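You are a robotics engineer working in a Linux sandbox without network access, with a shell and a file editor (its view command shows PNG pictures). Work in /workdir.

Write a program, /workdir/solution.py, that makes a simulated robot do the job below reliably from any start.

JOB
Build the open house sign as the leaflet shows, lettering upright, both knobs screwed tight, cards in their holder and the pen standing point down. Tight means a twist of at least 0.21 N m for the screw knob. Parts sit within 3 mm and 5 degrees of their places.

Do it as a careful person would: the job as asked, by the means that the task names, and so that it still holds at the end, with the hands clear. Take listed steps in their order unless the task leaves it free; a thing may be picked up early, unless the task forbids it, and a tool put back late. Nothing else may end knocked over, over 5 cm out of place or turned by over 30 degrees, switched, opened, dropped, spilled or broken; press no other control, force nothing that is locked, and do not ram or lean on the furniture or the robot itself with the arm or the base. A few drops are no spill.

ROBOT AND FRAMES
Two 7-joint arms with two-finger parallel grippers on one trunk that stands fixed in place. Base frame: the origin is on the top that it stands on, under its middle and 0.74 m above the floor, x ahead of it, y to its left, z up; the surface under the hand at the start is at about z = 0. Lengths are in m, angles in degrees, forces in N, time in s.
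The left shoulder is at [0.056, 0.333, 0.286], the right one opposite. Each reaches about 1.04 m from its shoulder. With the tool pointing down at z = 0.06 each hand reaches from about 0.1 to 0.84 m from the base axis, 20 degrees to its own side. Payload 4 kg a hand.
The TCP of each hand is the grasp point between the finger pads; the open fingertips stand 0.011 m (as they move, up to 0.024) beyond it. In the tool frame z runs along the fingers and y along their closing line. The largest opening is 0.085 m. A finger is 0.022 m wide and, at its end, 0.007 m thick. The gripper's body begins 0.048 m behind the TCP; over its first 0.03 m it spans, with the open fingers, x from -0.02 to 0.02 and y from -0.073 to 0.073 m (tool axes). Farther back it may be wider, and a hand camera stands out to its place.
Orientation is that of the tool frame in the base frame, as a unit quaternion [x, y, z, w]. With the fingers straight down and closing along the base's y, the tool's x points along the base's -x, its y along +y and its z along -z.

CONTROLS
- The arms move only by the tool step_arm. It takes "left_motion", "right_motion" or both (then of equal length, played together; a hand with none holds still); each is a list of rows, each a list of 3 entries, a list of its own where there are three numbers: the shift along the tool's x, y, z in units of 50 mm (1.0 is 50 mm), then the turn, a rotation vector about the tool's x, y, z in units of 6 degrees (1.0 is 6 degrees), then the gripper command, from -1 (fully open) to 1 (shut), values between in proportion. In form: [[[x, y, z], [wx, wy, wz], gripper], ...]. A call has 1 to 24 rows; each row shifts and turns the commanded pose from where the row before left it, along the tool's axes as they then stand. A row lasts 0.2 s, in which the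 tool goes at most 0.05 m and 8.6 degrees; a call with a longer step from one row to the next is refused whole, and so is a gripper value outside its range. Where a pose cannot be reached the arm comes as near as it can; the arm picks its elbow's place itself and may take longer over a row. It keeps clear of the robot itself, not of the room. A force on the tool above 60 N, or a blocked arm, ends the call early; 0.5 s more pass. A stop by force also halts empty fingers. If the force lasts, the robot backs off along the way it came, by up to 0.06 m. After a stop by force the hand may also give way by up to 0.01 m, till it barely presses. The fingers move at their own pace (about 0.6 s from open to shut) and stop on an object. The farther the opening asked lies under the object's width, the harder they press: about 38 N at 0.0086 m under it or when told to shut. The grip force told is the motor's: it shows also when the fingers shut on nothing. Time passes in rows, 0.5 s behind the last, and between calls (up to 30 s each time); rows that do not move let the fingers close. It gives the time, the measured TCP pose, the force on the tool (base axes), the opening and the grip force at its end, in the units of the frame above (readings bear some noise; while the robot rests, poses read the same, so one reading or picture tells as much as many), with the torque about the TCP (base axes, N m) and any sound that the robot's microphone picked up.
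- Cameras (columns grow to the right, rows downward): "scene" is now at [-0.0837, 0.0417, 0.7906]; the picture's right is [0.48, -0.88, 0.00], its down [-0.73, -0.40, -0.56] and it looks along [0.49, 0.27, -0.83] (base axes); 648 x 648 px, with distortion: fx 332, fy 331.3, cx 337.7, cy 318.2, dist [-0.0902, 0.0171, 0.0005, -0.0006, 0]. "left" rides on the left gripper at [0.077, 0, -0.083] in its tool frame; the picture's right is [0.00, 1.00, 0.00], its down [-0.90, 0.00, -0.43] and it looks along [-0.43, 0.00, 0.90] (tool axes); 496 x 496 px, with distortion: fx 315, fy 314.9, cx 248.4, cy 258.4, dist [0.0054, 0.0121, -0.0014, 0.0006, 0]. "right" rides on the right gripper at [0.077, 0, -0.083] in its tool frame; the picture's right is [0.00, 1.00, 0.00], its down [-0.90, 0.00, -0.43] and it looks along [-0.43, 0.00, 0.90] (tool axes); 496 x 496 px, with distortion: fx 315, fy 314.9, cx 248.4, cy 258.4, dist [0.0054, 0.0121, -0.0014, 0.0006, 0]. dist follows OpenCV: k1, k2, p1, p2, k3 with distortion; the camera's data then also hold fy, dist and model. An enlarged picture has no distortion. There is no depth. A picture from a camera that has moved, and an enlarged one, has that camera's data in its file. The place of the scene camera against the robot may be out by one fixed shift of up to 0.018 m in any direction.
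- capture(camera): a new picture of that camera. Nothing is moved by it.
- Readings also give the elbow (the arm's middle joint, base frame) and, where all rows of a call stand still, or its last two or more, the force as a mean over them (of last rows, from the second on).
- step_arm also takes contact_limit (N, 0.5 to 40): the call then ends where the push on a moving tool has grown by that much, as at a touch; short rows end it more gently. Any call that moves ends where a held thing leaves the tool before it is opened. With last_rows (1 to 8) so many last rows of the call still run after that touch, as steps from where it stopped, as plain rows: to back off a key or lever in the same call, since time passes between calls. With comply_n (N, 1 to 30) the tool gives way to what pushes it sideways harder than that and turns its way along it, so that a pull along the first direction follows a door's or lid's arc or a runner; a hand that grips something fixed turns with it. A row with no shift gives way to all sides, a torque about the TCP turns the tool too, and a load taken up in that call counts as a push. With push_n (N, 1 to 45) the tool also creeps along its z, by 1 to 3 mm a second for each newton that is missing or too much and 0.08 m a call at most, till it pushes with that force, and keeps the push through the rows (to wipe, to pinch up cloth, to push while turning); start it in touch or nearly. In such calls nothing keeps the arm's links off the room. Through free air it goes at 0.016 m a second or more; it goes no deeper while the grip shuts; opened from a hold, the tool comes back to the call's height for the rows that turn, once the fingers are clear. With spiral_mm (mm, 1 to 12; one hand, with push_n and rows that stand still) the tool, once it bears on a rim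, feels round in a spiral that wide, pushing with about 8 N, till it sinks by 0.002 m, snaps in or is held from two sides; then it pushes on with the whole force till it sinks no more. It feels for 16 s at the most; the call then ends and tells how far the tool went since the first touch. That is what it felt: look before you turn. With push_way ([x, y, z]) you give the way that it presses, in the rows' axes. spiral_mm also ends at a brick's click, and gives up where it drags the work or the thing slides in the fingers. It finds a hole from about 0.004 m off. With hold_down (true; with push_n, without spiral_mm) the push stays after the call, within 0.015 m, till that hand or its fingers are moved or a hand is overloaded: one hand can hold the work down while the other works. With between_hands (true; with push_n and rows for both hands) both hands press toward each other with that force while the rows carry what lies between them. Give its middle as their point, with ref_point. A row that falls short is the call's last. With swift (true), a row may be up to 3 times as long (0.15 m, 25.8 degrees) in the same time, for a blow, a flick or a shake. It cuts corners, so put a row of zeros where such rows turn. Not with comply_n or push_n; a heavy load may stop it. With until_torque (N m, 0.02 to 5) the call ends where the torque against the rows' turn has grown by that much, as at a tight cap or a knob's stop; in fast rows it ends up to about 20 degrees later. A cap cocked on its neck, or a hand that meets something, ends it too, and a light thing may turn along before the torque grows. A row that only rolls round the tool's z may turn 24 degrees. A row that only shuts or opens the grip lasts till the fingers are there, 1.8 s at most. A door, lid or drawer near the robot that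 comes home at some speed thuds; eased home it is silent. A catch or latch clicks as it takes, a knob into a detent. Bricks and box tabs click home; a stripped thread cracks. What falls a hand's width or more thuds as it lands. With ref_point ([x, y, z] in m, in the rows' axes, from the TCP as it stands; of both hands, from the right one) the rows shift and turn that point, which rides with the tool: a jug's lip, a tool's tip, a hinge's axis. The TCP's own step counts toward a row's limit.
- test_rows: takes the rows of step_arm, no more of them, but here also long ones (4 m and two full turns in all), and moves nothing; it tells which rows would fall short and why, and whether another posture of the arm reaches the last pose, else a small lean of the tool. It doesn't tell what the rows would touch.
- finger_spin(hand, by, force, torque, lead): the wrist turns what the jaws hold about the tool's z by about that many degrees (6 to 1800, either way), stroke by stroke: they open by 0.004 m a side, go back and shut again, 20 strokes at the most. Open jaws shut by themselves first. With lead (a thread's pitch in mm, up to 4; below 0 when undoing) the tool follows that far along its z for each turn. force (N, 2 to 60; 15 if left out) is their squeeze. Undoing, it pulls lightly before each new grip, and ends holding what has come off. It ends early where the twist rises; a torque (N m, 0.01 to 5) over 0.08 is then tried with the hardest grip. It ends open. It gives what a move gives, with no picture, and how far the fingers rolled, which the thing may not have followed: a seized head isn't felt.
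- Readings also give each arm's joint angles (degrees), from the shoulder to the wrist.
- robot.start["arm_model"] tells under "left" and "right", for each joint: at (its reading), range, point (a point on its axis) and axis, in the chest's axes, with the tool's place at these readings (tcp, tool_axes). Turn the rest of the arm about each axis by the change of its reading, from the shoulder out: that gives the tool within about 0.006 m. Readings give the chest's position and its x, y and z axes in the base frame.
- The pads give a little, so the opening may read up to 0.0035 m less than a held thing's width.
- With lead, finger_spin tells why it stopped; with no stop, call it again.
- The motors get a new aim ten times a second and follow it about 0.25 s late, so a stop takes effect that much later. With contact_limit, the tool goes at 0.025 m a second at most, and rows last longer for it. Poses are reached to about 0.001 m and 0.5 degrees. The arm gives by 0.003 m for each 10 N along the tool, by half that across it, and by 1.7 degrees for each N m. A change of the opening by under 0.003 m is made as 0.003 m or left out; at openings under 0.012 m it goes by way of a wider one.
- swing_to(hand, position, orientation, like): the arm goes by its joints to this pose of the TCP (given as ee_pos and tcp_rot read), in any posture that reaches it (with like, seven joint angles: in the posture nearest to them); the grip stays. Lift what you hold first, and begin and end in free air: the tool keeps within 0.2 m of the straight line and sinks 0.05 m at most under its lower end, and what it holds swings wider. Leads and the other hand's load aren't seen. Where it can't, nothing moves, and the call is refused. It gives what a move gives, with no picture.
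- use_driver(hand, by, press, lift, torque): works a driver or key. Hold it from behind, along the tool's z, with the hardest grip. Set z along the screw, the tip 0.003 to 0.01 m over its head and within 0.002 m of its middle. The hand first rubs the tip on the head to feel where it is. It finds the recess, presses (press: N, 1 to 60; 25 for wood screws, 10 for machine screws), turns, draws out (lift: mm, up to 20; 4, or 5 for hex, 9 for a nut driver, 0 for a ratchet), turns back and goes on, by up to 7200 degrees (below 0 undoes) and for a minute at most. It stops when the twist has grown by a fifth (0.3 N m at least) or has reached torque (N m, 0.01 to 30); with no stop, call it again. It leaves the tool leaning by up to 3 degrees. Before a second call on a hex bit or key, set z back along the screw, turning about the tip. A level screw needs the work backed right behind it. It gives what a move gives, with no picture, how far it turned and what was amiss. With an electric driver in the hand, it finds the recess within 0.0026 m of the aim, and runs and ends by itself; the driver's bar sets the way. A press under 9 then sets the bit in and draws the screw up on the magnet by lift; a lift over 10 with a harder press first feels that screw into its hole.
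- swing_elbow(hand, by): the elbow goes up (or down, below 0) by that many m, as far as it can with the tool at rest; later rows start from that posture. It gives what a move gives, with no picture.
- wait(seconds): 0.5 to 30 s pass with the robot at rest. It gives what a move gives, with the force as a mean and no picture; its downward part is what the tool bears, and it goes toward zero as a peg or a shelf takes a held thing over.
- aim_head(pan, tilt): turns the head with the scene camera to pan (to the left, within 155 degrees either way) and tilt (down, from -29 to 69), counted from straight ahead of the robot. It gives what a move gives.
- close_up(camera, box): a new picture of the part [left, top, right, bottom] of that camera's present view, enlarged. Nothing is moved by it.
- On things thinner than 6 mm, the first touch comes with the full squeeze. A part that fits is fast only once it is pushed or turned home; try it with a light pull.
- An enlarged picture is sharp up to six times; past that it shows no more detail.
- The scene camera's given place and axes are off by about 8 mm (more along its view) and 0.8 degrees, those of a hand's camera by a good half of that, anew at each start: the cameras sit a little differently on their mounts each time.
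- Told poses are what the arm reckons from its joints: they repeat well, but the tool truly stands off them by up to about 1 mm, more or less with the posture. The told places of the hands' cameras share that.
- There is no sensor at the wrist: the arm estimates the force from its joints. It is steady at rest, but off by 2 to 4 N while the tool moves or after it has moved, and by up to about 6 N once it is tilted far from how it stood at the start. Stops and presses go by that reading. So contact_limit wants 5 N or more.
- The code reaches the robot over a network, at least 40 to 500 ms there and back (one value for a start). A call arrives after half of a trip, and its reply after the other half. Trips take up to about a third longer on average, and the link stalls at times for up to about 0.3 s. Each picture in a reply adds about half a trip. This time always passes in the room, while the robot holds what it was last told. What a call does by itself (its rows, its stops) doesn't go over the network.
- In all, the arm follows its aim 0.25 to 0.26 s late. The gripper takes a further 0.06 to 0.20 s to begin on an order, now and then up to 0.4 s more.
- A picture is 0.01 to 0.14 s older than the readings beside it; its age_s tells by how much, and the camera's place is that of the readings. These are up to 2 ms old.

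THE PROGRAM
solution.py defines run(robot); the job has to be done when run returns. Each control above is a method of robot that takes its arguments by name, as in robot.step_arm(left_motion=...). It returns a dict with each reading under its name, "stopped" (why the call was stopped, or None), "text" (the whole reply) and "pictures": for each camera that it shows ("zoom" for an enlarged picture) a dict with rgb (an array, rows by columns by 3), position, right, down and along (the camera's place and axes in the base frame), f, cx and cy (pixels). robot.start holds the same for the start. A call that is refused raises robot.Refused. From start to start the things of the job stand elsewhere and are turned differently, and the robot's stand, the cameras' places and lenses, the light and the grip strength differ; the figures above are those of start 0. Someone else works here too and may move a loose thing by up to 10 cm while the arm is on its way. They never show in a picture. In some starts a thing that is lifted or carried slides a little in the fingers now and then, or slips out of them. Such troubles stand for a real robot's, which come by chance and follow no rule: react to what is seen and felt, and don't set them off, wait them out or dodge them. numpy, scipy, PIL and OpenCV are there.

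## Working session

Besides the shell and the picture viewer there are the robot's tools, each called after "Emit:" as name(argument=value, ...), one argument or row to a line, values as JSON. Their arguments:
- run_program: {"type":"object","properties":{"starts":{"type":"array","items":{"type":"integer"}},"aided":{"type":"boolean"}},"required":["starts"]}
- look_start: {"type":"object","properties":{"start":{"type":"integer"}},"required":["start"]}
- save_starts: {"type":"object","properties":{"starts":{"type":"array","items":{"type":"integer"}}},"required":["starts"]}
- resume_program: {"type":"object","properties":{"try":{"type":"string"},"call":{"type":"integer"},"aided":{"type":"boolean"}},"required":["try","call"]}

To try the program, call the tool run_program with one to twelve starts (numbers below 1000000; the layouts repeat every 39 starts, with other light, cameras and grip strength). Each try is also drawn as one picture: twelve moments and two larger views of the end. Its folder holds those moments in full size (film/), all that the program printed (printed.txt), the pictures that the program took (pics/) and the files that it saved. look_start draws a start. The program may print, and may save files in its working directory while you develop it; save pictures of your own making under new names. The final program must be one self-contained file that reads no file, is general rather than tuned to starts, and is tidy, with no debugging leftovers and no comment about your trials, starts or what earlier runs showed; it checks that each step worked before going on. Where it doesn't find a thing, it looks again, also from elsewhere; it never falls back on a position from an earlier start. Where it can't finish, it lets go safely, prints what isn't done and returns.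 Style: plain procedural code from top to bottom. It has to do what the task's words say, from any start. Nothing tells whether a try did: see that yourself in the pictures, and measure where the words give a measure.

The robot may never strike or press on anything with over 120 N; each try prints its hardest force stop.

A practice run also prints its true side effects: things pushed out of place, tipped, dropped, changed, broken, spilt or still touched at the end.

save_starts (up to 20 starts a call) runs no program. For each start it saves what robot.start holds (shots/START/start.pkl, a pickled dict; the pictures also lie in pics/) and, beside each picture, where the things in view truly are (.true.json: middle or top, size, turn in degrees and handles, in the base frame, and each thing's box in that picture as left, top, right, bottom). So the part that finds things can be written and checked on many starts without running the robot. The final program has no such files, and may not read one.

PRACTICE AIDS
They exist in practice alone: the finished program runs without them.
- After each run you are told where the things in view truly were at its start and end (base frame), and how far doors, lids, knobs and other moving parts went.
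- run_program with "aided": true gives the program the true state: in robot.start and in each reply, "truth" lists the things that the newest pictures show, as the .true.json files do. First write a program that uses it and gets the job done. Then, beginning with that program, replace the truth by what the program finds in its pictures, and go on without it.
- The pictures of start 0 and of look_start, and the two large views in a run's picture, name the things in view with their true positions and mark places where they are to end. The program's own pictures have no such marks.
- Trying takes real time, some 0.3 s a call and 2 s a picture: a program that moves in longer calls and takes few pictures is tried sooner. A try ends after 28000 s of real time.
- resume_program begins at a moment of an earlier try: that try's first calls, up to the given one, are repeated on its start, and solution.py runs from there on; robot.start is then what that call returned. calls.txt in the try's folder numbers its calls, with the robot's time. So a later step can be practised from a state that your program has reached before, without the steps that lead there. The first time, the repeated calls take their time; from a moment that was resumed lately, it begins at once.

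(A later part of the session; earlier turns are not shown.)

```bash
cd /workdir && cat src/f_see.py src/g_find.py
```

```text
# ---------------------------------------------------------------- pictures

# A tint is log red/green, log blue/green and log brightness, less the mat's. A colour is a set of soft rules for it:
# weights for the three, and the sums at which the rule begins to hold and holds fully.
UNCOLOURED = [([0.83, 0.55, 0], -0.2, -0.08), ([-0.83, -0.55, 0], -0.16, -0.07), ([0, -1, 0], -0.2, -0.08)]
COLOURS = {
    'walnut': [([0.83, 0.55, -0.03], 0.03, 0.09), ([-0.83, -0.55, 0], -0.35, -0.22)],
    'white': UNCOLOURED + [([1.2, -1.2, 1], 0.15, 0.5), ([-1, 1, -0.22], -0.52, -0.4), ([0, 0, 1], -0.45, 0),
                           ([-0.83, -0.55, 0], -0.09, -0.04)],
    'black': UNCOLOURED + [([0, 0, -1], -0.1, 0.8)],
    'brass': [([0, -1, 0], 0.42, 0.7), ([1, 0, 0], -0.15, 0)],
    'green': [([-0.83, -0.55, 0], 0.08, 0.28), ([0.45, -1, 0], -0.05, 0.08), ([-1, 0, 0], -0.15, -0.03)],
    'red': [([0.83, 0.55, 0], 0.16, 0.36)],
    'blue': [([0.3, 1, 0], 0.05, 0.18), ([-1, 0, 0], -0.3, -0.15)],
    'teal': [([-1, -0.6, 0], 0.1, 0.35), ([-0.45, 1, 0], -0.05, 0.08)],
}

lenses = {}  # by camera: its error against the told pose, the doubt (m) that is left, and the mat's tint in it


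def fill_hull(image, uv, value):
    corners = np.round(np.clip(uv, -20000, 20000)).astype(np.int32)
    cv2.fillConvexPoly(image, cv2.convexHull(corners), value)


def blind_spots(camera):
    """The parts of the left arm that may be in a camera's way, as groups of balls in the base frame."""
    readings = hand['readings']
    balls = balls_at(readings['left_grip_width']).astype(float)
    y, z = balls[:, 1].copy(), balls[:, 2].copy()
    balls[:, :3] = apply(tool_pose(), balls[:, :3])
    groups = [balls[(side * y >= 0) & (z > -0.085)] for side in (-1, 1)]
    if camera == 'scene':
        joints = [SHOULDER * [1, 1, 0], SHOULDER, readings['left_elbow'], balls[-1, :3]]
        groups += [np.c_[[a, b], [radius, radius]] for a, b, radius in zip(joints, joints[1:], (0.055, 0.07, 0.07))]
        groups.append(balls[z < -0.075])
    return groups


def make_view(picture, camera, blind):
    """A picture made ready for use; 'open' marks where the arm is not in the way."""
    rgb = picture['rgb'].astype(np.float32)
    image = cv2.GaussianBlur(np.sqrt(rgb + 10) / 5, (0, 0), 0.8)
    logs = np.log(cv2.GaussianBlur(rgb, (0, 0), 0.8) + 8)
    view = dict(image=image, faint=max(1.5 * np.median(norm(image[:, 2:] - image[:, :-2])), 0.025),
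                tint=np.dstack([logs[..., 0] - logs[..., 1], logs[..., 2] - logs[..., 1], logs.mean(2)]),
                camera=camera, told=told_pose(picture), f=picture['f'],
                centre=np.array([picture['cx'], picture['cy']]), open=np.zeros(rgb.shape[:2], np.uint8))
    palm = int(picture['cy'] + 0.7 * picture['f']) if camera == 'left' else len(rgb)
    view['open'][3:min(palm, len(rgb) - 3), 3:-3] = 1
    for balls in blind:
        rims = balls[:, None, :3] + (balls[:, None, 3:] + lenses[camera]['doubt']) * unit(grid(*[[-1, 0, 1]] * 3))
        points = apply(into_camera(view), rims.reshape(-1, 3))
        fill_hull(view['open'], project(view, points[points[:, 2] > 0.015]), 0)
    return view


def look(camera, points=None, margin=0.012):
    """A picture with the arm at rest, enlarged to the given points."""
    first = hand['robot'].start['pictures'][camera]
    size = full = len(first['rgb'])
    corner = np.zeros(2)
    if points is not None:
        told = tool_pose() @ MOUNT if camera == 'left' else told_pose(first)
        seen = apply(inv(told @ lenses[camera]['error']), points)
        uv = project(dict(f=first['f'], centre=np.array([first['cx'], first['cy']])), seen)
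        rim = margin * first['f'] / np.maximum(seen[:, 2:], 0.03)
        lo, hi = np.clip((uv - rim).min(0), 0, full), np.clip((uv + rim).max(0), 0, full)
        size = int(np.clip((hi - lo).max(), full / 6 + 1, full))
        corner = np.clip((lo + hi - size) / 2, 0, full - size)
    left, top = (int(c) for c in corner)
    picture = hand['robot'].close_up(camera=camera, box=[left, top, left + size, top + size])['pictures']['zoom']
    return make_view(picture, camera, blind_spots(camera))


def told_pose(picture):
    axes = np.array([picture['right'], picture['down'], picture['along']]).T
    return frame(picture['position'], Rotation.from_matrix(axes).as_matrix())


def into_camera(view):
    return inv(view['told'] @ lenses[view['camera']]['error'])


def how_like(tints, colour):
    """How surely tints (less the mat's) are of a colour, or of one of several, from 0 to 1."""
    rules = [np.min([(tints @ np.float32(weights) - low) / (high - low) for weights, low, high in COLOURS[each]], 0)
             for each in colour.split(' or ')]
    return np.clip(np.max(rules, 0), 0, 1)


def likeness(view, colour):
    """For each pixel, how surely it has the colour. For the mat's grey: how much less warm it is than most."""
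    if colour == 'grey':
        warmth = view['tint'][..., 0] - view['tint'][..., 1]
        return np.clip((np.percentile(warmth[view['open'] > 0], 75) - warmth) / 0.3, 0, 1)
    if colour not in view:
        view[colour] = how_like(view['tint'] - lenses[view['camera']]['tint'], colour)
    return view[colour]


def known(*leave_out):
    return [thing for name, thing in things.items() if name not in leave_out and thing['pose'] is not None]


def body_points(name):
    return apply(things[name]['pose'], things[name]['kind']['skin'])


def racks():
    return [each for thing in things.values() for each in thing['rack']]


def cores(*leave_out):
    return [each for thing in known(*leave_out) for each in placed(thing['pose'], thing['kind']['cores'])]


def screens(view, *leave_out):
    """What may hide a thing, as solids in the camera's frame."""
    return placed(into_camera(view), racks() + cores('mat', *leave_out))


def unclaimed(view, solids):
    """Marks the pixels that show neither the robot nor one of the solids."""
    free = view['open'].copy()
    for S, half in solids + ROBOT_BODY * (view['camera'] == 'left'):
        points = apply(into_camera(view), skeleton([(S, half)], 0.1))
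        if (points[:, 2] > 0.02).sum() > 2:
            fill_hull(free, project(view, points[points[:, 2] > 0.02]), 0)
    return free.astype(np.float32)


def hulls(*leave_out):
    return [each for thing in known(*leave_out) for each in placed(thing['pose'], thing['kind']['hull'])]

# ---------------------------------------------------------------- finding things

def over(name, spots):
    """How far spots (x, y) lie within the rim of a flat thing; below zero outside it."""
    S, half = placed(things[name]['pose'], things[name]['kind']['hull'])[0]
    return (half[:2] - np.abs((spots - S[:2, 3]) @ S[:2, :2])).min(-1)


def floor_at(spots):
    """The height of the table, the mat or the base at spots (x, y)."""
    z = np.zeros(len(spots))
    for name, top in (('mat', MAT_TOP), ('base', MAT_TOP + 0.026)):
        if things[name]['pose'] is not None:
            z[over(name, spots) > 0] = top
    return z


def resting(kind, rest, spots, yaws):
    """Poses of a part that rests so with its middle over the spots, turned by the yaws."""
    poses = np.tile(np.eye(4), (len(spots), 1, 1))
    poses[:, :3, :3] = turns(Z, yaws) @ rest[:3, :3]
    poses[:, :2, 3] = spots - (poses[:, :3, :3] @ kind['middle'])[:, :2]
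    poses[:, 2, 3] = floor_at(spots) + rest[2, 3] - (kind['edges'][:, :3] @ rest[2, :3]).min()
    return poses


def outline_scores(kind, poses, maps, depth):
    """For each pose, how well and how evenly the part's colour lies inside its outline and not outside."""
    S, half = kind['outline']
    contrasts, shown, lengths = [], [], []
    for view, colour, free in maps:
        M = (into_camera(view) @ poses @ S).astype(np.float32)
        sight = unit(-np.einsum('nji,nj->ni', M[:, :3, :3], M[:, :3, 3]))
        for axis, extent, direction in zip(np.eye(3), half, M.T[:3, :3].transpose(0, 2, 1)):
            across = np.cross(sight, axis)
            along = np.linspace(-0.7, 0.7, 2 + int(4 * extent / half.max()), dtype=np.float32) * np.float32(extent)
            depths = np.clip([[-depth], [depth]], -np.abs(unit(across)) @ half, None)[..., None]
            for side in (-1, 1):
                rims = np.sign(side * across) * half + depths * side * unit(across)
                rims = np.einsum('nij,snj->sni', M[:, :3, :3], rims.astype(np.float32)) + M[:, :3, 3]
                uv = project(view, rims[:, None] + along[:, None, None] * direction)
                counts = pick(free, uv).prod(0)
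                within, without = pick(colour, uv)
                contrasts.append((counts * (within - without)).sum(0) / np.maximum(counts.sum(0), 1))
                shown.append(counts.mean(0))
                lengths.append(np.sqrt(norm(across) * extent))
    contrasts, shown, lengths = np.reshape([contrasts, shown, lengths], (3, len(maps), 6, -1))
    weights = shown * lengths / lengths.sum(1, keepdims=True)
    total = weights.sum((0, 1)) + 0.15
    mean = (weights * contrasts).sum((0, 1)) / total
    uneven = (weights * np.maximum(mean - contrasts, 0)).sum((0, 1)) / total
    return (mean - 0.5 * uneven) * np.minimum(weights.sum(1).max(0) / 0.7, 1)


def by_silhouette(kind, near, maps):
    """The poses with their middle near a point in which a rounded part best covers the patch of its colour."""
    middles = near + grid(*[[-0.004, 0, 0.004]] * 3)
    attitudes = [(0, 0), (180, 0), *grid([25, 60, 90, 125, 154], steps(0, 330, 30)), *grid([100], steps(15, 345, 30))]
    poses = np.array([[frame(middle) @ turn(Z, yaw) @ turn(X, tilt) @ frame(-kind['middle']) for middle in middles]
                      for tilt, yaw in attitudes])
    scores = np.zeros(poses.shape[:2])
    for view, colour, free in maps:
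        M = into_camera(view) @ poses
        lumps = [project(view, lump @ M[..., :3, :3].swapaxes(2, 3) + M[..., None, :3, 3]) for lump in kind['lumps']]
        corner = np.concatenate(lumps, 2).min((0, 1, 2))
        scale = 64 / (np.concatenate(lumps, 2) - corner).max()
        gain = cv2.warpAffine((colour - 0.4) * free, np.c_[np.eye(2), -corner] * scale, (64, 64))
        for k in np.ndindex(scores.shape):
            mask = np.zeros((64, 64), np.float32)
            for uv in lumps:
                fill_hull(mask, (uv[k] - corner) * scale, 1)
            scores[k] += np.vdot(mask, gain)
    return [poses[k, np.argmax(scores[k])] for k in [*np.argsort(-scores.max(1))[:4], 0]]


def tumble(kind, pose, maps):
    """Lets a pose wander in all ways, by ever smaller steps, to where its outline fits best."""
    S, half = kind['outline']
    levers = np.sqrt(half @ half - half ** 2)
    chance = np.random.default_rng(0)
    for spread in (0.012, 0.009, 0.006, 0.004, 0.003, 0.002):
        moves = np.tile(np.eye(4), (1200, 1, 1))
        moves[1:, :3, 3] = chance.normal(0, spread, (1199, 3)) * chance.random((1199, 1))
        moves[1:, :3, :3] = Rotation.from_rotvec(chance.normal(0, spread / levers, (1199, 3)) * 0.7).as_matrix()
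        poses = pose @ S @ moves @ inv(S)
        scores = outline_scores(kind, poses, maps, np.clip(spread, 0.002, 0.004))
        pose = poses[np.argmax(scores)]
    return pose


def colour_maps(name, views, shunned=()):
    """For each view: the view, where it shows a thing's colour, and where nothing else lays claim to it."""
    colour, floors = things[name]['kind']['colour'], ('mat', 'base') if things[name]['moved'] else ('mat',)
    claimed = [(S, half + 0.002) for S, half in [*hulls(name, *floors), *shunned]]
    speck = np.ones((3, 3) if 'white' in colour else (1, 1), np.uint8)
    return [(view, cv2.GaussianBlur(cv2.morphologyEx(likeness(view, colour), cv2.MORPH_OPEN, speck), (0, 0), 0.7),
             unclaimed(view, claimed)) for view in views]


def colour_layer(maps, spots, height):
    """How much of the colour shows at a height over the floor at spots (x, y), in the views that see there."""
    points = np.c_[spots, floor_at(spots) + height]
    colours, counts = 0, 0.3
    for view, colour, free in maps:
        uv = project(view, apply(into_camera(view), points))
        colours, counts = colours + pick(colour * free, uv), counts + pick(free, uv)
    return np.float32(colours / counts)


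def search(name, maps, near, radius):
    """The likeliest poses of a thing that rests within a radius of a spot, with their scores; the best first."""
    kind = things[name]['kind']
    S, half = kind['outline']
    step = np.clip(np.median(half) / 3, 0.003, 0.015)
    yaw_step = min(np.degrees(1.5 * step / half.max()), 15)
    ticks, around = (step * np.arange(-int(r / step) - 3, int(r / step) + 4) for r in (radius, norm(half)))
    spots, cells = near[:2] + grid(ticks, ticks), grid(around, around, [0])
    allowed = name == 'mat' or (norm(spots) > 0.075) & (over('mat', spots) > -ROOM_ROUND_MAT)
    found = []
    for rest in kind['lies']:
        box = resting(kind, rest, np.full((1, 2), 9.0), np.zeros(1))[0] @ S
        tall = np.abs(box[2, :3]) @ half
        rises = tall * np.array([-0.7, 0, 0.7] if tall > 0.016 else [0])
        layers = [colour_layer(maps, spots, box[2, 3] + rise).reshape(len(ticks), -1) for rise in rises]
        trials = []
        for yaw in np.arange(0, 360 if rest[2, 2] < 0.99 else 1 if kind['twins'] is ALL_ROUND else 180, yaw_step):
            hint = 0
            for rise, layer in zip(rises, layers):
                outside = (np.abs((cells + rise * Z) @ (turn(Z, yaw) @ box)[:3, :3]) - half).max(1) / step
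                inside, ring = outside < 0.5, (outside > 0.5) & (outside < 2.5)
                kernel = np.float32(inside / inside.sum() - 0.4 * ring / ring.sum()).reshape(len(around), -1)
                hint = hint + cv2.filter2D(layer, -1, kernel).ravel() * allowed / len(rises)
            trials.append(np.c_[spots, np.full(len(spots), yaw), hint][hint > 0.1])
        trials = np.vstack(trials)
        trials = trials[np.argsort(-trials[:, 3])[:20000], :3]
        if not len(trials):
            continue
        merits = outline_scores(kind, resting(kind, rest, trials[:, :2], trials[:, 2]), maps, step)
        while merits.max() > 0.03 and sum(each[2] is rest for each in found) < 4:
            top = trials[np.argmax(merits)]
            merits[norm(trials[:, :2] - top[:2]) < max(half.max() / 2, 0.02)] = 0
            for wide, depth in ((1.5, 0.75 * step), (0.5, min(0.75 * step, 0.002 + 0.04 * half.max()))):
                close = top + grid(*[np.linspace(-wide, wide, 7)] * 3) * [step, step, yaw_step]
                poses = resting(kind, rest, close[:, :2], close[:, 2])
                scores = outline_scores(kind, poses, maps, depth)
                top = close[np.argmax(scores)]
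            found.append((scores.max(), poses[np.argmax(scores)], rest))
    return sorted((each[:2] for each in found), key=lambda each: -each[0])


def on_faces(name, pose, view, points, squarely):
    """The pixels of points on the faces of a thing's outline, and which of them show, at least so squarely."""
    kind, M = things[name]['kind'], into_camera(view) @ pose
    S, half = kind['outline']
    normals = np.trunc((points - S[:3, 3]) / half * 1.001)
    uv = project(view, apply(M, points))
    seen = (pick(view['open'], uv) > 0) & ((unit(inv(M)[:3, 3] - points) * normals).sum(1) > squarely)
    return uv, seen & ~hidden(np.zeros(3), apply(M, points), screens(view, name) + placed(M, kind['hull'][1:]), -0.0004)


def paint_match(name, pose, views, colour, points):
    """How much of a colour shows at points on the faces of a thing's outline."""
    values = [[0.0]]
    for view in views:
        uv, seen = on_faces(name, pose, view, points, 0.12)
        values.append(pick(likeness(view, colour), uv[seen]))
    return np.concatenate(values).mean()


def groove_match(name, pose, views):
    """How clearly a groove shows where a post in this pose has it; below zero where plain wood shows there."""
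    evidence = 0.0
    for view in views:
        for points in things[name]['kind']['groove']:
            uv, seen = on_faces(name, pose, view, points, 0.2)
            left, middle, right = pick(view['tint'], uv)[:, 2].reshape(3, -1)
            contrast = np.abs(middle - np.clip(middle, np.minimum(left, right), np.maximum(left, right)))
            seen = seen.reshape(3, -1).all(0) & (norm(np.ptp(uv.reshape(3, -1, 2), axis=0)) > 7)
            evidence += np.mean(seen * np.minimum(contrast / 0.3 - 1, 1))
    return evidence


def right_way_round(name, pose, views):
    """Of the ways in which a panel or post fills its outline, the one that fits its lettering or groove best.

    Its last pose counts too; that of a panel counts little once it has been lost."""
    thing, kind = things[name], things[name]['kind']
    if kind['groove']:
        poses, habit = [pose @ T for T in ALL_ROUND[::6]], 0.1
        merits = [groove_match(name, each, views) for each in poses]
    elif len(kind['bare']):
        poses = [pose @ about(kind['middle'], turn(X, tip) @ facing) for tip in (0, 180) for facing in HALF_TURNS]
        merits = [paint_match(name, each, views, kind['colour'], kind['bare']) for each in poses]
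        habit = 0.04 if thing['lost'] else 0.3
    else:
        return pose
    return poses[np.argmax(merits + habit * np.array([np.vdot(each[:3, :3], thing['pose'][:3, :3]) for each in poses]))]


def fit_thing(name, guess, views, sigma, reach, axes=None, hosts=()):
    """Lays a thing on its edges from a guess that is good to sigma (shifts and turns along the axes).

    Hosts may each shift a little, and so may the head's view against the hand's. Gives the pose, the share of edges
    found, the match of the colours, a score from both, the hosts' shifts, and the share of their edges that is amiss."""
    kind = things[name]['kind']
    pivot = frame(apply(guess, kind['middle']), None if axes is None else axes[:3, :3])
    rest = inv(pivot) @ guess

    def placing(view, k):
        M, head = into_camera(view), view['camera'] == 'scene'
        if k < 0:
            return lambda x: M @ shifted(pivot, head * x[6:9]) @ nudge(x) @ rest
        return lambda x: M @ shifted(things[hosts[k]]['pose'], head * x[6:9] + x[9:].reshape(-1, 3)[k])

    models = {name: kind, **{host: dict(things[host]['kind'], edges=things[host]['kind']['mouth']) for host in hosts}}
    jobs = [(view, models[each], placing(view, k), screens(view, each))
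            for k, each in enumerate(models, -1) for view in views]
    slack = 0.0007 * any(view['camera'] == 'left' for view in views)
    x, tally = fit(jobs, [*sigma, slack, slack, slack, *[0.0015, 0.0015, 0.0007] * len(hosts)], reach)
    points, found = tally.reshape(-1, len(views), 2).sum(1).T
    pose = pivot @ nudge(x) @ rest
    paint = [paint_match(name, pose, views, *each) for each in kind['paint']]
    return dict(pose=pose, points=points[0], found=found[0], share=found[0] / (points[0] + 3) / kind['sharpness'], paint=paint[0],
                score=found[0] / (points[0] + 20) + 0.3 * sum(paint) + kind['bias'] * (pose[2, 2] > 0.8),
                shifts=x[9:].reshape(-1, 3), amiss=np.sum(points[1:] - found[1:]) / (np.sum(points[1:]) + 20))


def best_fit(name, guesses, views, sigma, reach, axes=None):
    return max((fit_thing(name, guess, views, sigma, reach, axes) for guess in guesses), key=lambda each: each['score'])


def levelled(kind, pose):
    """The pose in which the part rests on what is under it, if that is near the given one; else None."""
    for rest in kind['lies'] + kind['rests']:
        for turned in (rest, rest @ turn(Z, 180), rest @ turn(Z, 90), rest @ turn(Z, -90)):
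            up = pose[:3, :3] @ turned[2, :3]
            if kind['twins'] is ALL_ROUND and rest[2, 2] < 0.99:
                up = Z - pose[2, 2] * pose[:3, 2]
            if angle(up, Z) < 15:
                middle = apply(pose, kind['middle'])
                level = about(middle, turn(unit(np.cross(up, Z)), angle(up, Z))) @ pose
                gap = apply(level, kind['edges'][:, :3])[:, 2].min() - floor_at(middle[None, :2])[0] - rest[2, 3]
                if abs(gap) < 0.006:
                    return shifted(level, -gap * Z)
    return None


def propped(name, level):
    """How a level part would lie on what is under it; None if that changes nothing or is too steep."""
    S, half = things[name]['kind']['outline']
    box = level @ S
    upward = np.abs(box[2, :3]) > 0.9
    arms = grid(*([0] if up else steps(0.001 - h, h - 0.001, 0.003) for up, h in zip(upward, half))) @ box[:2, :3].T
    under = heights(box[:2, 3] + arms, racks() + cores(name))
    lowest = box[2, 3] - half @ upward
    if np.ptp(under) == 0 and under[0] < lowest + 0.001:
        return None
    z, *slope = linprog(X, -np.c_[np.ones(len(arms)), arms], -under, bounds=(None, None)).x
    normal = np.r_[np.negative(slope), 1]
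    tip = turn(unit(np.cross(Z, normal)), angle(Z, normal))
    return shifted(about([*box[:2, 3], lowest], tip) @ level, (z - lowest) * Z) if norm(slope) < 1.5 else None


def lookalikes(kind, pose):
    return [pose @ about(kind['outline'][0][:3, 3], T) for T in kind['lookalikes']]


def candidates(name, views, loose):
    """Poses that a thing may have near where it is thought to be."""
    thing, kind, maps = things[name], things[name]['kind'], colour_maps(name, views)
    found = search(name, maps, apply(thing['pose'], kind['middle']), 0.05)
    poses = [pose for score, pose in found[:3] if score > 0.6 * found[0][0]]
    if loose:
        poses = [tumble(kind, pose, maps) for pose in poses[:2]] + poses
    if poses and kind['lumps']:
        poses = by_silhouette(kind, apply(poses[0], kind['middle']), maps)
    return [each for pose in [thing['pose'], *poses] for each in lookalikes(kind, pose)]


def seats_near(name, poses):
    """The poses of the goals that lie near one of the given poses, each turned as that is."""
    kind, seats = things[name]['kind'], []
    for goal in things[name]['goals']:
        pose = min(poses, key=lambda pose: norm((pose - goal['pose'])[:3, 3]))
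        if goal['hosts'] and not goal['cost'] and norm((pose - goal['pose'])[:3, 3]) < 0.02:
            seats.append(min((goal['pose'] @ twin for twin in kind['twins']), key=lambda seat: np.abs(seat - pose).sum()))
    return seats


def judge(name, guesses, views, loose):
    """The best fit from the guesses. A part lies at rest or in a seat, unless it is loose and clearly looks otherwise."""
    thing, kind, fits = things[name], things[name]['kind'], []
    if loose:
        loosely = [0.004, 0.004, 0.002, 3, 3, 6]
        pose = best_fit(name, guesses, views, loosely, 0.005)['pose']
        fits.append((-0.1, best_fit(name, [pose @ frame(slide) for slide in kind['slides']], views, loosely, 0.004)))
        guesses = [fits[-1][1]['pose'], *guesses]
    levels = [pose for pose in (levelled(kind, guess) for guess in guesses) if pose is not None]
    if levels:
        flatly = [0.004, 0.004, 0, 0, 0, 6]
        pose = best_fit(name, levels, views, flatly, 0.005)['pose']
        levels = [pose @ frame(slide) for slide in kind['slides'] if abs(pose[2, :3] @ slide) < 0.0005]
        fits.append((0, best_fit(name, levels, views, flatly, 0.003)))
        props = [pose for pose in (propped(name, level) for level in levels) if pose is not None]
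        if props and loose and not kind['lumps']:
            fits.append((-0.04, best_fit(name, props, views, [0.003, 0.003, 0.001, 1.5, 1.5, 4], 0.004)))
    for seat in seats_near(name, [thing['pose']] + [found['pose'] for _, found in fits]):
        fits.append((0.08, fit_thing(name, seat, views, [0.001, 0.001, 0.0005, 0.7, 0.7, 1.5], 0.003)))
    favour, found = max(fits, key=lambda each: each[0] + each[1]['score'])
    return dict(found, pose=right_way_round(name, found['pose'], views), score=found['score'] + favour)


def spot(name, views, near, radius, shunned=()):
    """Finds a thing roughly in pictures from afar. Tells whether it was found."""
    kind = things[name]['kind']
    things[name].update(pose=None, sure=False)
    found = search(name, colour_maps(name, views, shunned), near, radius)
    fits = [(merit, fit_thing(name, guess, views, [0.005, 0.005, 0, 0, 0, 3], 0.006))
            for merit, pose in found[:6] if merit > max(0.5 * found[0][0], 0.12)
            for guess in (lookalikes(kind, pose) if name == 'base' else [pose])]
    if fits:
        things[name]['pose'] = max(fits, key=lambda each: 1.5 * each[0] + each[1]['score'])[1]['pose']
    return bool(fits)


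def calibrate(camera, views, names, sigma, reach, loose):
    """Finds the error of a camera's told pose from standing things, whose own places may be off by loose.

    Gives the share of their edges that this camera shows."""
    def moved(name, x):
        dx, dy, yaw = x[6:].reshape(-1, 3)[names.index(name)]
        return things[name]['pose'] @ nudge([dx, dy, 0, 0, 0, yaw])

    def placing(view, name):
        M, own = into_camera(view), view['camera'] == camera
        return lambda x: inv(nudge(own * x)) @ M @ moved(name, x)

    jobs = [(view, things[name]['kind'], placing(view, name), screens(view, name)) for view in views for name in names]
    x, tally = fit(jobs, [sigma] * 3 + [sigma * 100] * 3 + [loose, loose, loose * 200] * len(names), reach)
    lenses[camera]['error'] = lenses[camera]['error'] @ nudge(x)
    for name in names:
        things[name]['pose'] = moved(name, x)
    points, found = tally[[job[0]['camera'] == camera for job in jobs]].sum(0)
    return found / (points + 3)


def calibrate_from_afar(view):
    """Calibrates a camera that may be far off, from a picture of the base. Tells whether that worked."""
    camera, trials = view['camera'], []
    for shift in grid(*[steps(-0.04, 0.04, 0.01)] * 2, [0]):
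        lenses[camera]['error'] = frame(shift)
        trials.append((calibrate(camera, [view], ['base'], 0.01, 0.009, 0), lenses[camera]['error']))
    share, lenses[camera]['error'] = max(trials, key=lambda trial: trial[0])
    return share > 0.5


def mat_tint(views):
    points = apply(things['mat']['pose'], grid(steps(-0.13, 0.13, 0.01), steps(-0.35, 0.35, 0.01), [MAT_TOP]))
    tints = []
    for view in views:
        uv = project(view, apply(into_camera(view), points))
        tints.append(pick(view['tint'], uv[pick(view['open'], uv) > 0]))
    return np.median(np.vstack(tints), 0)


def find_clutter(views):
    """Boxes round whatever is neither bare mat, bare table nor a known thing: low on the mat, high beside it."""
    cell, centre = 0.002, things['mat']['pose'][:2, 3]
    xs, ys = steps(-0.3, 0.3, cell) + centre[0], steps(-0.66, 0.66, cell) + centre[1]
    spots = grid(xs, ys)
    within = over('mat', spots)
    foreign, seen = np.abs(within) > 0.006, np.zeros(len(spots), bool)
    claimed = [(S, half + 0.004) for S, half in racks() + hulls('mat')]
    for view in views:
        uv = project(view, apply(into_camera(view), np.c_[spots, (within > 0) * MAT_TOP]))
        tint = pick(view['tint'], uv) - lenses['left']['tint']
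        warm = tint[:, 0] - tint[:, 1]
        free = pick(unclaimed(view, claimed), uv) > 0
        foreign &= ~free | np.where(within > 0, warm > 0.18, warm < 0.15)
        seen |= free
    mask = (foreign & seen).reshape(len(xs), len(ys)).astype(np.uint8)
    count, labels = cv2.connectedComponents(cv2.morphologyEx(mask, cv2.MORPH_CLOSE, np.ones((3, 3), np.uint8)))
    solids = []
    for label in range(1, count):
        cells = labels.ravel() == label
        on_mat = within[cells].mean() > 0
        middle, size, yaw = cv2.minAreaRect(spots[cells].astype(np.float32))
        if cells.sum() >= (3 if on_mat else 100):
            top = 0.021 if on_mat else 0.15 if cells.sum() * cell ** 2 > 0.4 * size[0] * size[1] else 0.01
            half = np.array(size) / 2 + 0.002
            solids.append(solid([*-half, 0], [*half, top], frame([*middle, 0]) @ turn(Z, yaw)))
    return solids
```

```bash
cd /workdir && cat src/c_arm.py src/e_move.py src/h_plan.py
```

```text
# ---------------------------------------------------------------- the arm's shape and reach

SHOULDER = np.array([0.06, 0.33, 0.286])
UPPER_ARM, FOREARM, HAND, SIDESTEP = 0.4208, 0.3143, 0.3095, 0.0246
JOINT_LOW = np.array([-150, -60, 10, -105, 8, -165])
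JOINT_HIGH = np.array([100, 100, 144.5, 105, 112, 165])
DOWN = turn(Y, 180)
MOUNT = frame([0.077, 0, -0.0827]) @ turn(Z, 90) @ turn(X, -25.5)
WIDEST = 0.0853
# the left arm's foot with the room that the robot keeps round it, and the head's mast
ROBOT_BODY = [solid([-0.0152, -0.0568, 0], [0.0152, 0.0568, 0.34], frame([0.0615, 0.332, 0]) @ turn(Z, a))
              for a in range(0, 180, 30)] + [solid([-0.05, -0.045, 0], [0.06, 0.045, 0.9])]
RIGHT_ARM = [solid([0, -0.6, 0], [0.22, -0.27, 0.8]), solid([0, -0.6, 0.38], [0.6, -0.42, 0.8])]


def fingertip(width):
    """How far the fingers end beyond the TCP."""
    return np.sqrt(0.0575 ** 2 - (width / 2 - 0.0057) ** 2) - 0.033


def chain(a, b, count, xs, radius):
    """Balls along a finger's link from a to b (both given as y, z)."""
    return [(x, y, z, radius) for y, z in np.linspace(a, b, count) for x in xs]


def hand_balls(width):
    """The gripper, its camera and the wrist as balls (x, y, z, radius) in the tool's frame."""
    w, tip = width / 2, fingertip(width)
    crank = 0.8 * (1 - width / WIDEST)
    knuckle = (0.0306 + 0.0317 * np.cos(crank - 0.12), -0.0835 + 0.0317 * np.sin(crank - 0.12))
    joint = (w + 0.0257, tip - 0.052)
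    finger = (chain((w, tip), (w + 0.0065, tip), 2, (-0.011, 0, 0.011), 0)
              + chain((w + 0.0033, tip - 0.007), (w + 0.0033, tip - 0.034), 4, (-0.0077, 0.0077), 0.0033)
              + chain((w + 0.008, tip - 0.011), (w + 0.008, tip - 0.035), 3, (-0.003, 0.003), 0.005)
              + chain((w + 0.016, tip - 0.044), joint, 2, (0,), 0.008)
              + chain(joint, knuckle, 5, (0,), 0.0075)
              + chain((0.046, -0.08), (0.046, -0.08), 1, (0,), 0.012)
              + chain((w + 0.0085, tip - 0.0445), (0.0132, -0.0775), 3, (-0.0135, 0.0135), 0.006))
    side = finger + [(-0.015, 0.022, -0.08, 0.016), (0.015, 0.022, -0.08, 0.016), (0.058, 0.025, -0.175, 0.025)]
    middle = ([(0, 0, -0.1, 0.038), (0.083, 0, -0.097, 0.021), (0.055, 0, -0.112, 0.014),
               (-0.04, 0, -0.105, 0.02), (-0.04, 0, -0.128, 0.02)]
              + [(0, 0, z, 0.046) for z in (-0.135, -0.17, -0.21, -0.25)] + [(0, 0, -HAND, 0.06)])
    return np.vstack([side, np.array(side) * [1, -1, 1, 1], middle])


HAND_BALLS = np.array([hand_balls(mm / 1000) for mm in range(86)], np.float32)


def balls_at(width):
    return HAND_BALLS[np.clip(np.round(np.asarray(width) * 1000).astype(int), 0, 85)]


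def clearance(tools, balls, solids, floor=0.0):
    """The least gap (up to 0.04 m) between the balls and the table or the solids, for each pose of the tool."""
    tools = tools.astype(np.float32)
    centres = balls[..., :3].astype(np.float32) @ tools[:, :3, :3].transpose(0, 2, 1) + tools[:, None, :3, 3]
    radii = np.broadcast_to(balls[..., 3], centres.shape[:2])
    least = np.minimum((centres[..., 2] - radii).min(1) - floor, 0.04)
    lo, hi = centres.min(0) - radii[0, :, None] - 0.04, centres.max(0) + radii[0, :, None] + 0.04
    for S, half in solids:
        span = np.abs(S[:3, :3]) @ half
        near = ((lo < S[:3, 3] + span) & (hi > S[:3, 3] - span)).all(1)
        if near.any():
            q = np.abs((centres[:, near] - np.float32(S[:3, 3])) @ np.float32(S[:3, :3])) - np.float32(half)
            outside = np.maximum(q, 0)
            gaps = np.sqrt(np.einsum('nki,nki->nk', outside, outside)) - radii[:, near]
            least = np.minimum(least, np.where(gaps > 0, gaps, -1).min(1))
    return least


def turns(axis, degrees):
    return Rotation.from_rotvec(np.radians(degrees)[:, None] * axis).as_matrix()


def joints_for(tools):
    """Angles of joints 1, 2, 4, 5, 6 and 7 for poses of the tool, with the elbow up and joint 3 at zero."""
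    x, y, h = (tools[:, :3, 3] - HAND * tools[:, :3, 2] - SHOULDER).T
    r = np.sqrt(np.maximum(x * x + y * y - SIDESTEP ** 2, 1e-6))
    d = np.hypot(r, h)
    lift = np.arccos(np.clip((UPPER_ARM ** 2 + d * d - FOREARM ** 2) / (2 * UPPER_ARM * d), -1, 1))
    bend = np.arccos(np.clip((d * d - UPPER_ARM ** 2 - FOREARM ** 2) / (2 * UPPER_ARM * FOREARM), -1, 1))
    j1, j2, j4 = np.degrees([np.arctan2(SIDESTEP, r) - np.arctan2(y, x), np.arctan2(r, h) - lift, bend])
    W = turns(Y, -j2 - j4) @ turns(Z, j1) @ tools[:, :3, :3]
    j5, j6, j7 = np.degrees([np.arctan2(W[:, 1, 2], W[:, 0, 2]), np.arccos(np.clip(W[:, 2, 2], -1, 1)),
                             np.arctan2(-W[:, 2, 1], W[:, 2, 0])])
    return np.c_[j1, j2, j4, j5, j6, j7]


def tools_for(joints):
    j1, j2, j4, j5, j6, j7 = joints.T
    plane = turns(Z, -j1)
    upper, fore = plane @ turns(Y, j2), plane @ turns(Y, j2 + j4)
    tools = np.tile(np.eye(4), (len(joints), 1, 1))
    tools[:, :3, :3] = fore @ turns(Z, j5) @ turns(Y, j6) @ turns(Z, j7 + 180)
    tools[:, :3, 3] = (SHOULDER + SIDESTEP * plane[:, :, 1] + UPPER_ARM * upper[:, :, 2] + FOREARM * fore[:, :, 2]
                       + HAND * tools[:, :3, 2])
    return tools


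def strain(tools):
    """Zero for poses that the arm reaches with ease, more near its limits, infinite beyond them."""
    joints = joints_for(tools)
    spare = np.minimum(joints - JOINT_LOW, JOINT_HIGH - joints) / [20, 20, 7, 30, 15, 25]
    return np.where(spare.min(1) < 0, np.inf, (np.maximum(1 - spare, 0) ** 2).sum(1))

# ---------------------------------------------------------------- moving the left arm

# robot, readings, aim (the commanded pose), opening, load (a part's name and its pose in the tool's frame),
# way out (the poses that lead from a tight place into free air)
hand = {}
# by name: kind, pose (None while unknown), the solids of its rack, and how far the work on it has come
things = {}
# solids for whatever else stands on the table
clutter = []


class Trouble(Exception):
    """A step did not work."""


class NoGrip(Trouble):
    """A part lies where the fingers cannot get at it."""


class NotFound(Trouble):
    """A part was looked for everywhere and not seen."""


def tool_pose(side='left'):
    readings = hand['readings']
    return frame(readings[side + '_ee_pos'], Rotation.from_quat(readings[side + '_tcp_rot']).as_matrix())


def grip_width():
    return hand['readings']['left_grip_width']


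def rows_along(start, path, grip, pace=0.04):
    rows = []
    for goal in path:
        shift, spin = goal[:3, 3] - start[:3, 3], offset(inv(start) @ goal)[3:]
        count = int(max(1, np.ceil(norm(shift) / pace), np.ceil(norm(spin) / 7.5)))
        for i in range(count):
            axes = (start @ nudge(np.r_[0, 0, 0, spin * i / count]))[:3, :3]
            rows.append([(axes.T @ shift / count / 0.05).tolist(), (spin / count / 6).tolist(), grip])
        start = goal
    return rows


def grip_command():
    return float(np.clip(1 - 2 * hand['opening'] / WIDEST, -1, 1))


def follow(path, pace=0.04, **options):
    """Takes the tool through the poses. Gives why it was stopped, or None."""
    rows = rows_along(hand['aim'], path, grip_command(), pace)
    for i in range(0, len(rows), 24):
        hand['readings'] = hand['robot'].step_arm(left_motion=rows[i:i + 24], **options)
        stopped = hand['readings']['stopped']
        if stopped:
            settle()
            hand['aim'] = tool_pose()
            return stopped
    hand['aim'] = path[-1]
    return None


def move(path, **options):
    """Like follow, where the whole way has to be free."""
    stopped = follow(path, **options)
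    if stopped:
        raise Trouble('the arm was stopped: ' + stopped)
    miss = offset(inv(path[-1]) @ tool_pose())
    if norm(miss[:3]) > 0.006 or norm(miss[3:]) > 2:
        raise Trouble('the arm fell short of its aim')


def settle():
    hand['readings'] = hand['robot'].wait(seconds=0.5)


def set_opening(width):
    """Opens or shuts the fingers, and gives the opening that they reach."""
    hand['opening'] = min(width, WIDEST)
    follow([hand['aim']])
    return grip_width()


def walls():
    """The table stands in a corner: solids beyond the mat's far side and beyond its left end."""
    if things['mat']['pose'] is None:
        return []
    x, y = body_points('mat')[:, :2].max(0) + ROOM_ROUND_MAT
    return [solid([x + 0.025, -2, 0], [2, 2, 2]), solid([-2, y, 0], [2, 2, 2])]


def obstacles(*leave_out):
    """The solids that the hand has to keep clear of."""
    return ROBOT_BODY + RIGHT_ARM + walls() + clutter + racks() + hulls(*leave_out)


def carried_balls():
    """The hand with what it holds; if it is empty, with the fingers as they are and as they are about to be."""
    if not hand['load']:
        return np.vstack(balls_at([grip_width(), hand['opening']]))
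    name, within = hand['load']
    points = apply(within, things[name]['kind']['skin'])
    return np.vstack([balls_at(grip_width()), np.c_[points, np.full(len(points), 0.001)]])


def raised(T, z):
    return shifted(T, Z * max(z - T[2, 3], 0))


def lifted(T, z):
    """The pose raised toward a height, as far as the wrist can keep the tool's attitude."""
    poses = np.array([raised(T, height) for height in steps(T[2, 3], max(z, T[2, 3]), 0.01)])
    joints = joints_for(poses)
    easy = (joints[:, 4] < 114) & (joints[:, 2] > 8) & (joints[:, 2] < 145) & (np.abs(joints[:, 3]) < 120)
    return poses[max(np.argmin(np.r_[easy, False]) - 1, 0)]


def route(goal):
    """The lowest clear way to a pose: straight up, across by the joints, in an arch if need be, straight down.

    Near its ends it may have less room than in between."""
    start, balls = hand['aim'], carried_balls()
    solids = obstacles(hand['load'] and hand['load'][0])
    best, best_gap = None, 0.003
    for arch, crest in [(0, 0.5), *grid([12, 24, 36], [0.5, 0.15, 0.85])]:
        for z in steps(min(start[2, 3], goal[2, 3], 0.55), 0.56, 0.015):
            ends = np.array([lifted(start, z), lifted(goal, z)])
            joints = joints_for(ends)
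            length = max(np.abs(joints[1] - joints[0]).max() / 2, 100 * norm(ends[1, :3, 3] - ends[0, :3, 3]))
            joints = np.linspace(*joints, 2 + int(length + 2 * arch))
            joints[:, 1] -= np.interp(np.linspace(0, 1, len(joints)), [0, crest, 1], [0, arch, 0])
            across = tools_for(joints)
            from_ends = np.minimum(*[np.arange(len(across))[::way] for way in (1, -1)])
            gap = np.min(clearance(across, balls, solids) / np.clip(0.3 + 0.1 * from_ends, 0, 1))
            if gap > best_gap + 0.0002 * arch and np.allclose(across[[0, -1]], ends, atol=1e-4):
                best, best_gap = [ends[0], *across[3:-2:3], ends[1]], gap
            if best_gap > 0.02:
                return best
        if best is not None and best_gap > 0.02 - 0.0006 * arch:
            break
    if best is None:
        raise Trouble('there is no clear way for the arm')
    return best


def square_elbow():
    """Brings the elbow back over the arm's line, which keeps the wrist's joints where they were planned."""
    j1, j2, j4, j5, j6, j7 = joints_for(hand['aim'][None])[0].tolist()
    room = clearance(hand['aim'][None], carried_balls(), obstacles(hand['load'] and hand['load'][0]))[0]
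    if abs(hand['readings']['left_joint angles'][2]) > 20 and room > 0.02:
        try:
            hand['readings'] = hand['robot'].swing_to(
                hand='left', position=hand['aim'][:3, 3].tolist(), like=[j1, j2, 0, j4, j5, j6, j7],
                orientation=Rotation.from_matrix(hand['aim'][:3, :3]).as_quat().tolist())
        except hand['robot'].Refused:
            pass


def travel(goal):
    path = route(goal)
    if path[0][2, 3] > hand['aim'][2, 3] + 0.002:
        move(path[:1])
    move(path[1:])
    square_elbow()
    if goal[2, 3] < hand['aim'][2, 3] - 0.0001:
        move([goal], pace=0.03)


def park_right_arm():
    """Lifts the right hand, then swings it off to its own side."""
    start, shoulder = tool_pose('right'), SHOULDER * [1, -1, 1]
    swings = np.linspace(0, -25 - heading(start[:3, 3] - shoulder), 9)
    rows = rows_along(start, [about(shoulder, turn(Z, swing)) @ raised(start, 0.42) for swing in swings], -1)
    for i in range(0, len(rows), 24):
        hand['readings'] = hand['robot'].step_arm(right_motion=rows[i:i + 24])

# ---------------------------------------------------------------- choosing grasps and places

PICK_PLAY, RELEASE_PLAY, REGRASP_COST = 0.013, 0.009, 8.0
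PUSHES, PUSH_RUN = (0.025, 0.05, 0.08, 0.12, 0.16), 0.007


def make_place(pose, entry=0.0, hosts=(), aside=(0, 0, 0), cost=0.0, give=6.0, axial=False):
    """A pose for a part.

    entry: how deep it sinks into its hosts; aside: a step out from under an overhang; give: how far it may lean
    as it goes in; axial: it is to be screwed on."""
    way = [0 * Z, (entry + (0.03 if axial else 0.014)) * Z]
    if any(aside):
        way[1:] = (entry + 0.008) * Z, (entry + 0.014) * Z + aside
    return dict(pose=pose, entry=entry, hosts=hosts, way=np.array(way), cost=cost, give=give, axial=axial, go=shifted)


def backed_off(tools, shift):
    """Poses of the tool moved by a shift whose rise is slanted so that it runs along the pads."""
    along = Z - tools[..., 2, 1:2] * tools[..., :3, 1]
    tools = tools.copy()
    tools[..., :3, 3] += shift + shift[2] * (along / along[..., 2:] - Z)
    return tools


def tool_costs(tools, widths, place, play, solids):
    """What it costs to have the hand at these poses, and to come and go there; infinite where it cannot be."""
    costs = 0.7 * (1 - tools[:, 2, 2] ** 2) / tools[:, 2, 2] ** 2 + 6 * tools[:, 2, 1] ** 2
    way = np.vstack([place['way'], place['way'][-1] + 0.1 * Z])
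    for shift in way:
        costs += strain(place['go'](tools, shift)) * (1 if shift[2] == 0 else 0.3)
    gaps = np.where(costs < np.inf, 0.04, 0)
    stops = [(way[0], 0)] + [(shift, play) for a, b in zip(way, way[1:])
                             for shift in np.linspace(a, b, 1 + int(np.ceil(norm(b - a) / 0.02)), endpoint=False)]
    for shift, wider in stops:
        live = gaps > 0.001
        if live.any():
            there = place['go'](tools[live], shift)
            gaps[live] = np.minimum(gaps[live], clearance(there, balls_at(widths[live] + wider), solids))
    return np.where(gaps > 0.001, costs + (np.maximum(0.008 - gaps, 0) / 0.0025) ** 2, np.inf)


def place_costs(name, place, play, grasps, widths):
    """The cost of each grasp with the part at the place, and the tool's pose for it."""
    twins = np.array(things[name]['kind']['twins'])
    tools = place['pose'] @ twins[:, None] @ grasps
    costs = np.full(tools.shape[:2], np.inf)
    fair = (tools[..., 2, 2] < (-0.96 if place['axial'] else -0.45)) & (np.abs(tools[..., 2, 1]) < (0.5 if len(twins) > 2 else 0.8))
    if fair.any():
        widths = np.broadcast_to(widths, fair.shape)[fair]
        costs[fair] = tool_costs(tools[fair], widths, place, play, obstacles(name))
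        costs[fair] += norm(tools[fair][:, :3, 0] - hand['aim'][:3, 0]) * 0.4
    if place['axial']:
        costs += 50 * (1 + tools[..., 2, 2]) + 400 * norm(grasps[:, :2, 3])
    best = np.argmin(costs, 0)
    return costs.min(0) + place['cost'], tools[best, np.arange(len(grasps))]


def free_spots(name, attitude, count=6):
    """Level spots on or by the mat with room for a hand and a part that is turned so, away from where the sign is built."""
    half = things[name]['kind']['hull'][0][1]
    length, radius = (half.max(), norm(np.sort(half)[:2]) + 0.01) if half.max() > 0.06 else (0, norm(half))
    arms = np.outer(steps(-length, length, 0.02), attitude[:3, np.argmax(half)])
    spots = grid(steps(-0.26, 0.26, 0.01), steps(-0.46, 0.46, 0.01)) + things['mat']['pose'][:2, 3]
    within = over('mat', spots[:, None] + arms[:, :2])
    spots = spots[(within.min(1) > radius + 0.005) | (np.abs(within.max(1) + radius + 0.015) < 0.01)]
    stands = np.tile(np.eye(4), (len(spots), 1, 1))
    stands[:, :3, 3] = np.c_[spots, floor_at(spots)]
    solids = [(S, half) for S, half in obstacles(name) if S[2, 3] + half[2] > MAT_TOP + 0.001]
    solids.append(solid([-0.065, -0.125, 0], [0.065, 0.125, 0.2], things['base']['pose']))
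    balls = np.vstack([np.c_[arms + 0.015 * Z, np.full(len(arms), radius + 0.005)], [0, 0, 0.145, 0.06]])
    merit = np.minimum(clearance(stands, balls, solids, -1), 0.02) + 0.01 * (floor_at(spots) > 0)
    merit -= 0.05 * abs(norm(spots - SHOULDER[:2]) - 0.45)
    chosen = []
    while len(chosen) < count and merit.max() > -0.5:
        chosen.append(spots[np.argmax(merit)])
        merit[norm(spots - chosen[-1]) < 0.08] = -1
    return chosen


def resting_places(name, rests):
    kind, places = things[name]['kind'], []
    for rest in rests:
        for yaw in np.arange(0, 360 / len(kind['twins']) if rest[2, 2] > 0.99 else 360, 30.0):
            for at in free_spots(name, turn(Z, yaw) @ rest):
                cost = 2.0 * (over('mat', at) < 0) + 3 * norm(at - things[name]['pose'][:2, 3])
                places.append(make_place(resting(kind, rest, at[None], np.array([yaw]))[0], cost=cost))
    return places


def whence(name, goals):
    """The place from which a part is to be taken."""
    thing = things[name]
    near = min(goals, key=lambda goal: norm(goal['pose'][:3, 3] - thing['pose'][:3, 3]))
    if near['hosts'] and norm(near['pose'][:2, 3] - thing['pose'][:2, 3]) < 0.015:
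        sunk = max(near['pose'][2, 3] + near['entry'] - thing['pose'][2, 3], 0)
        return dict(make_place(thing['pose'], sunk, aside=(near['way'][-1] - near['way'][1]) * [1, 1, 0]), go=backed_off)
    return dict(make_place(thing['pose'], 0.03), go=backed_off)


def goal_costs(name, goals):
    """The places to which a part may go next, with the cost of each grasp for each; and room for the last grasp chosen."""
    kind = things[name]['kind']
    return dict(places=list(goals), grasp=[],
                costs=[place_costs(name, goal, RELEASE_PLAY, kind['grasps'], kind['widths'])[0] for goal in goals])


def add_rests(name, onward):
    """Adds places to put the part down on its way, with what it costs to get from them to a goal."""
    kind = things[name]['kind']
    rests = things[name]['homes'] + resting_places(name, kind['rests'])
    if not rests:
        return
    at_rest = np.array([place_costs(name, rest, PICK_PLAY, kind['grasps'], kind['widths'])[0] for rest in rests])
    best = np.min(onward['costs'], 0)
    for _ in range(3):
        by_rest = at_rest + (at_rest + kind['costs'] + best).min(1, keepdims=True) + REGRASP_COST
        best = np.minimum(best, by_rest.min(0))
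    onward['places'] += rests
    onward['costs'] += list(by_rest)


def plan_move(name, goals, onward):
    """Chooses a grasp and where to put the part: at a goal, or at a rest from which the goal is in reach.

    onward keeps what has been worked out about the goals and rests from call to call. Where there is no room for
    a square grip, the part is gripped askew, and the fingers turn it as they close."""
    thing, kind = things[name], things[name]['kind']
    grasps = kind['grasps'], kind['widths']
    for skew, tip, wider, farthest in kind['skews']:
        start, openings = whence(name, goals), np.minimum(kind['widths'] + PICK_PLAY + wider, WIDEST)
        askew = turn(Z, skew) @ turn(unit(np.cross(Z, thing['pose'][:3, 2])), tip)
        start['pose'] = about(apply(thing['pose'], kind['middle']), askew) @ thing['pose']
        costs, tools = place_costs(name, start, PICK_PLAY + wider, *grasps)
        costs += np.where(kind['asides'] < farthest, kind['costs'] + thing['doubts'], np.inf)
        costs[clearance(tools, balls_at(openings), placed(thing['pose'], kind['cores']), -1) < 0.0015] = np.inf
        if np.min(costs + onward['costs']) > 3 * REGRASP_COST and len(onward['places']) == len(goals):
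            add_rests(name, onward)
        totals = costs + onward['costs']
        totals[:, onward['grasp']] -= 4
        place, grasp = np.unravel_index(np.argmin(totals), totals.shape)
        if totals[place, grasp] < np.inf:
            onward['grasp'] = thing['grasp'] = [grasp]
            return dict(tool=tools[grasp], width=kind['widths'][grasp], opening=openings[grasp],
                        askew=wider > 0, start=start, place=onward['places'][place], cost=totals[place, grasp])
    raise NoGrip('there is no way to grip the ' + name)


def place_for_load(places):
    """The best of the places for the part as it sits in the hand, with its pose there; None if none will do."""
    name, within = hand['load']
    width = np.array([grip_width()])
    options = [place_costs(name, place, RELEASE_PLAY, inv(within)[None], width) + (place,) for place in places]
    cost, tool, place = min(options, key=lambda option: option[0][0], default=([np.inf], None, None))
    return dict(place, pose=tool[0] @ within) if cost[0] < np.inf else None


def leaning_place(place):
    """The part's pose at the place, leaning within its give if the hand needs that; None if that is not enough."""
    name, within = hand['load']
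    width = np.array([grip_width()] * 5)
    leans = np.array([0, 0.5, -0.5, 1, -1]) * place['give']
    poses = np.array([about(place['pose'][:3, 3], turn(hand['aim'][:3, 1], lean)) @ place['pose'] for lean in leans])
    costs = tool_costs(poses @ inv(within), width, place, RELEASE_PLAY, obstacles(name))
    costs += 8 * (leans / place['give']) ** 2
    return poses[np.argmin(costs)] if costs.min() < np.inf else None


def settled(name, pose):
    """How a part would lie after being pushed to a pose."""
    kind = things[name]['kind']
    up = max(np.vstack([pose[:3, :3].T, -pose[:3, :3].T]), key=lambda axis: axis[2])
    if not kind['lumps']:
        pose = about(apply(pose, kind['middle']), turn(unit(np.cross(up, Z)), angle(up, Z))) @ pose
    level = resting(kind, frame(R=pose[:3, :3]), apply(pose, kind['middle'])[None, :2], np.zeros(1))[0]
    prop = None if kind['lumps'] else propped(name, level)
    return level if prop is None else prop


def pushing_way(name, way, far):
    """The tool's first and last pose as the shut fingers push a part by its rear; None if there is no room for that."""
    thing, fingers = things[name], balls_at(0)
    middle, body = apply(thing['pose'], thing['kind']['middle']), placed(thing['pose'], thing['kind']['cores'])
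    line = middle[:2] - np.outer(steps(0, 0.13, 0.001), way[:2])
    tops = heights(line, body)
    rear = np.flatnonzero(tops).max()
    floor, top = floor_at(line[rear] + np.outer(steps(-0.03, far, 0.005), way[:2])).max(), tops[:rear + 1][-4:].max()
    tools = []
    for z in (floor + 0.002, max(top - 0.007, floor + 0.002)):
        for lean, yaw in grid([0, 20, -20, 35, -35], [0, 90, 180, 270]):
            attitude = turn(Z, heading(way)) @ turn(Y, lean) @ turn(Z, yaw) @ DOWN
            tips = apply(attitude, fingers[fingers[:, 3] == 0, :3])
            front = tips[np.argmax(tips @ way)]
            if z + front[2] - tips[:, 2].min() < top - 0.0025:
                tools.append(shifted(attitude, np.r_[line[rear], z - tips[:, 2].min()] - (front @ way + PUSH_RUN) * way))
    if not tools:
        return None
    tools, shut, stroke = np.array(tools), np.zeros(len(tools)), (far + PUSH_RUN) * way
    costs = tool_costs(tools, shut, make_place(np.eye(4)), 0, obstacles(name) + body)
    costs += tool_costs(tools, shut, dict(make_place(np.eye(4)), way=np.array([0 * Z, stroke])), 0, obstacles(name))
    return (tools[np.argmin(costs)], shifted(tools[np.argmin(costs)], stroke)) if costs.min() < np.inf else None


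def plan_push(name, goals):
    """Chooses a push after which a lying part can be gripped; failing that, one that takes it toward a free spot.

    Gives the tool's first and last pose, and the part's pose afterwards."""
    thing, kind, solids, onward = things[name], things[name]['kind'], obstacles(name), goal_costs(name, goals)
    add_rests(name, onward)
    box, half = placed(thing['pose'], [kind['outline']])[0]
    skin = apply(box, skeleton([(np.eye(4), half)], 0.006)) + 0.003 * Z
    spots = np.array([*free_spots(name, thing['pose'], 12), things['mat']['pose'][:2, 3] + [0, 0.46]])
    veers, options = [0, 4, -4, 8, -8], []
    for side, far in grid(range(0, 360, 30 if kind['lumps'] else 90), PUSHES if np.ptp(skin[:, 2]) < 0.07 else []):
        for veer in veers:
            turned = about(box[:3, 3], turn(Z, veer))
            way = apply(turn(Z, heading(box[:3, np.argmax(half)]) + side + veer), X)
            caught = buried(apply(turned, skin) + np.outer(steps(0, far, 0.005), way)[:, None], solids).mean(1)
            ends = caught.max() < buried(skin, solids).mean() + 0.01 and pushing_way(name, way, far)
            if ends:
                start = dict(make_place(settled(name, shifted(turned @ thing['pose'], far * way)), 0.03), go=backed_off)
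                picks = place_costs(name, start, PICK_PLAY + 0.01, kind['grasps'], kind['widths'])[0] + kind['costs']
                remote = norm(spots - (box[:3, 3] + far * way)[:2]).min()
                options.append((min(np.min(picks + onward['costs']) + 60 * far, 200 + remote), *ends, start['pose']))
                break
    if not options:
        raise NoGrip('there is no way to grip the ' + name)
    return min(options, key=lambda option: option[0])[1:]
```

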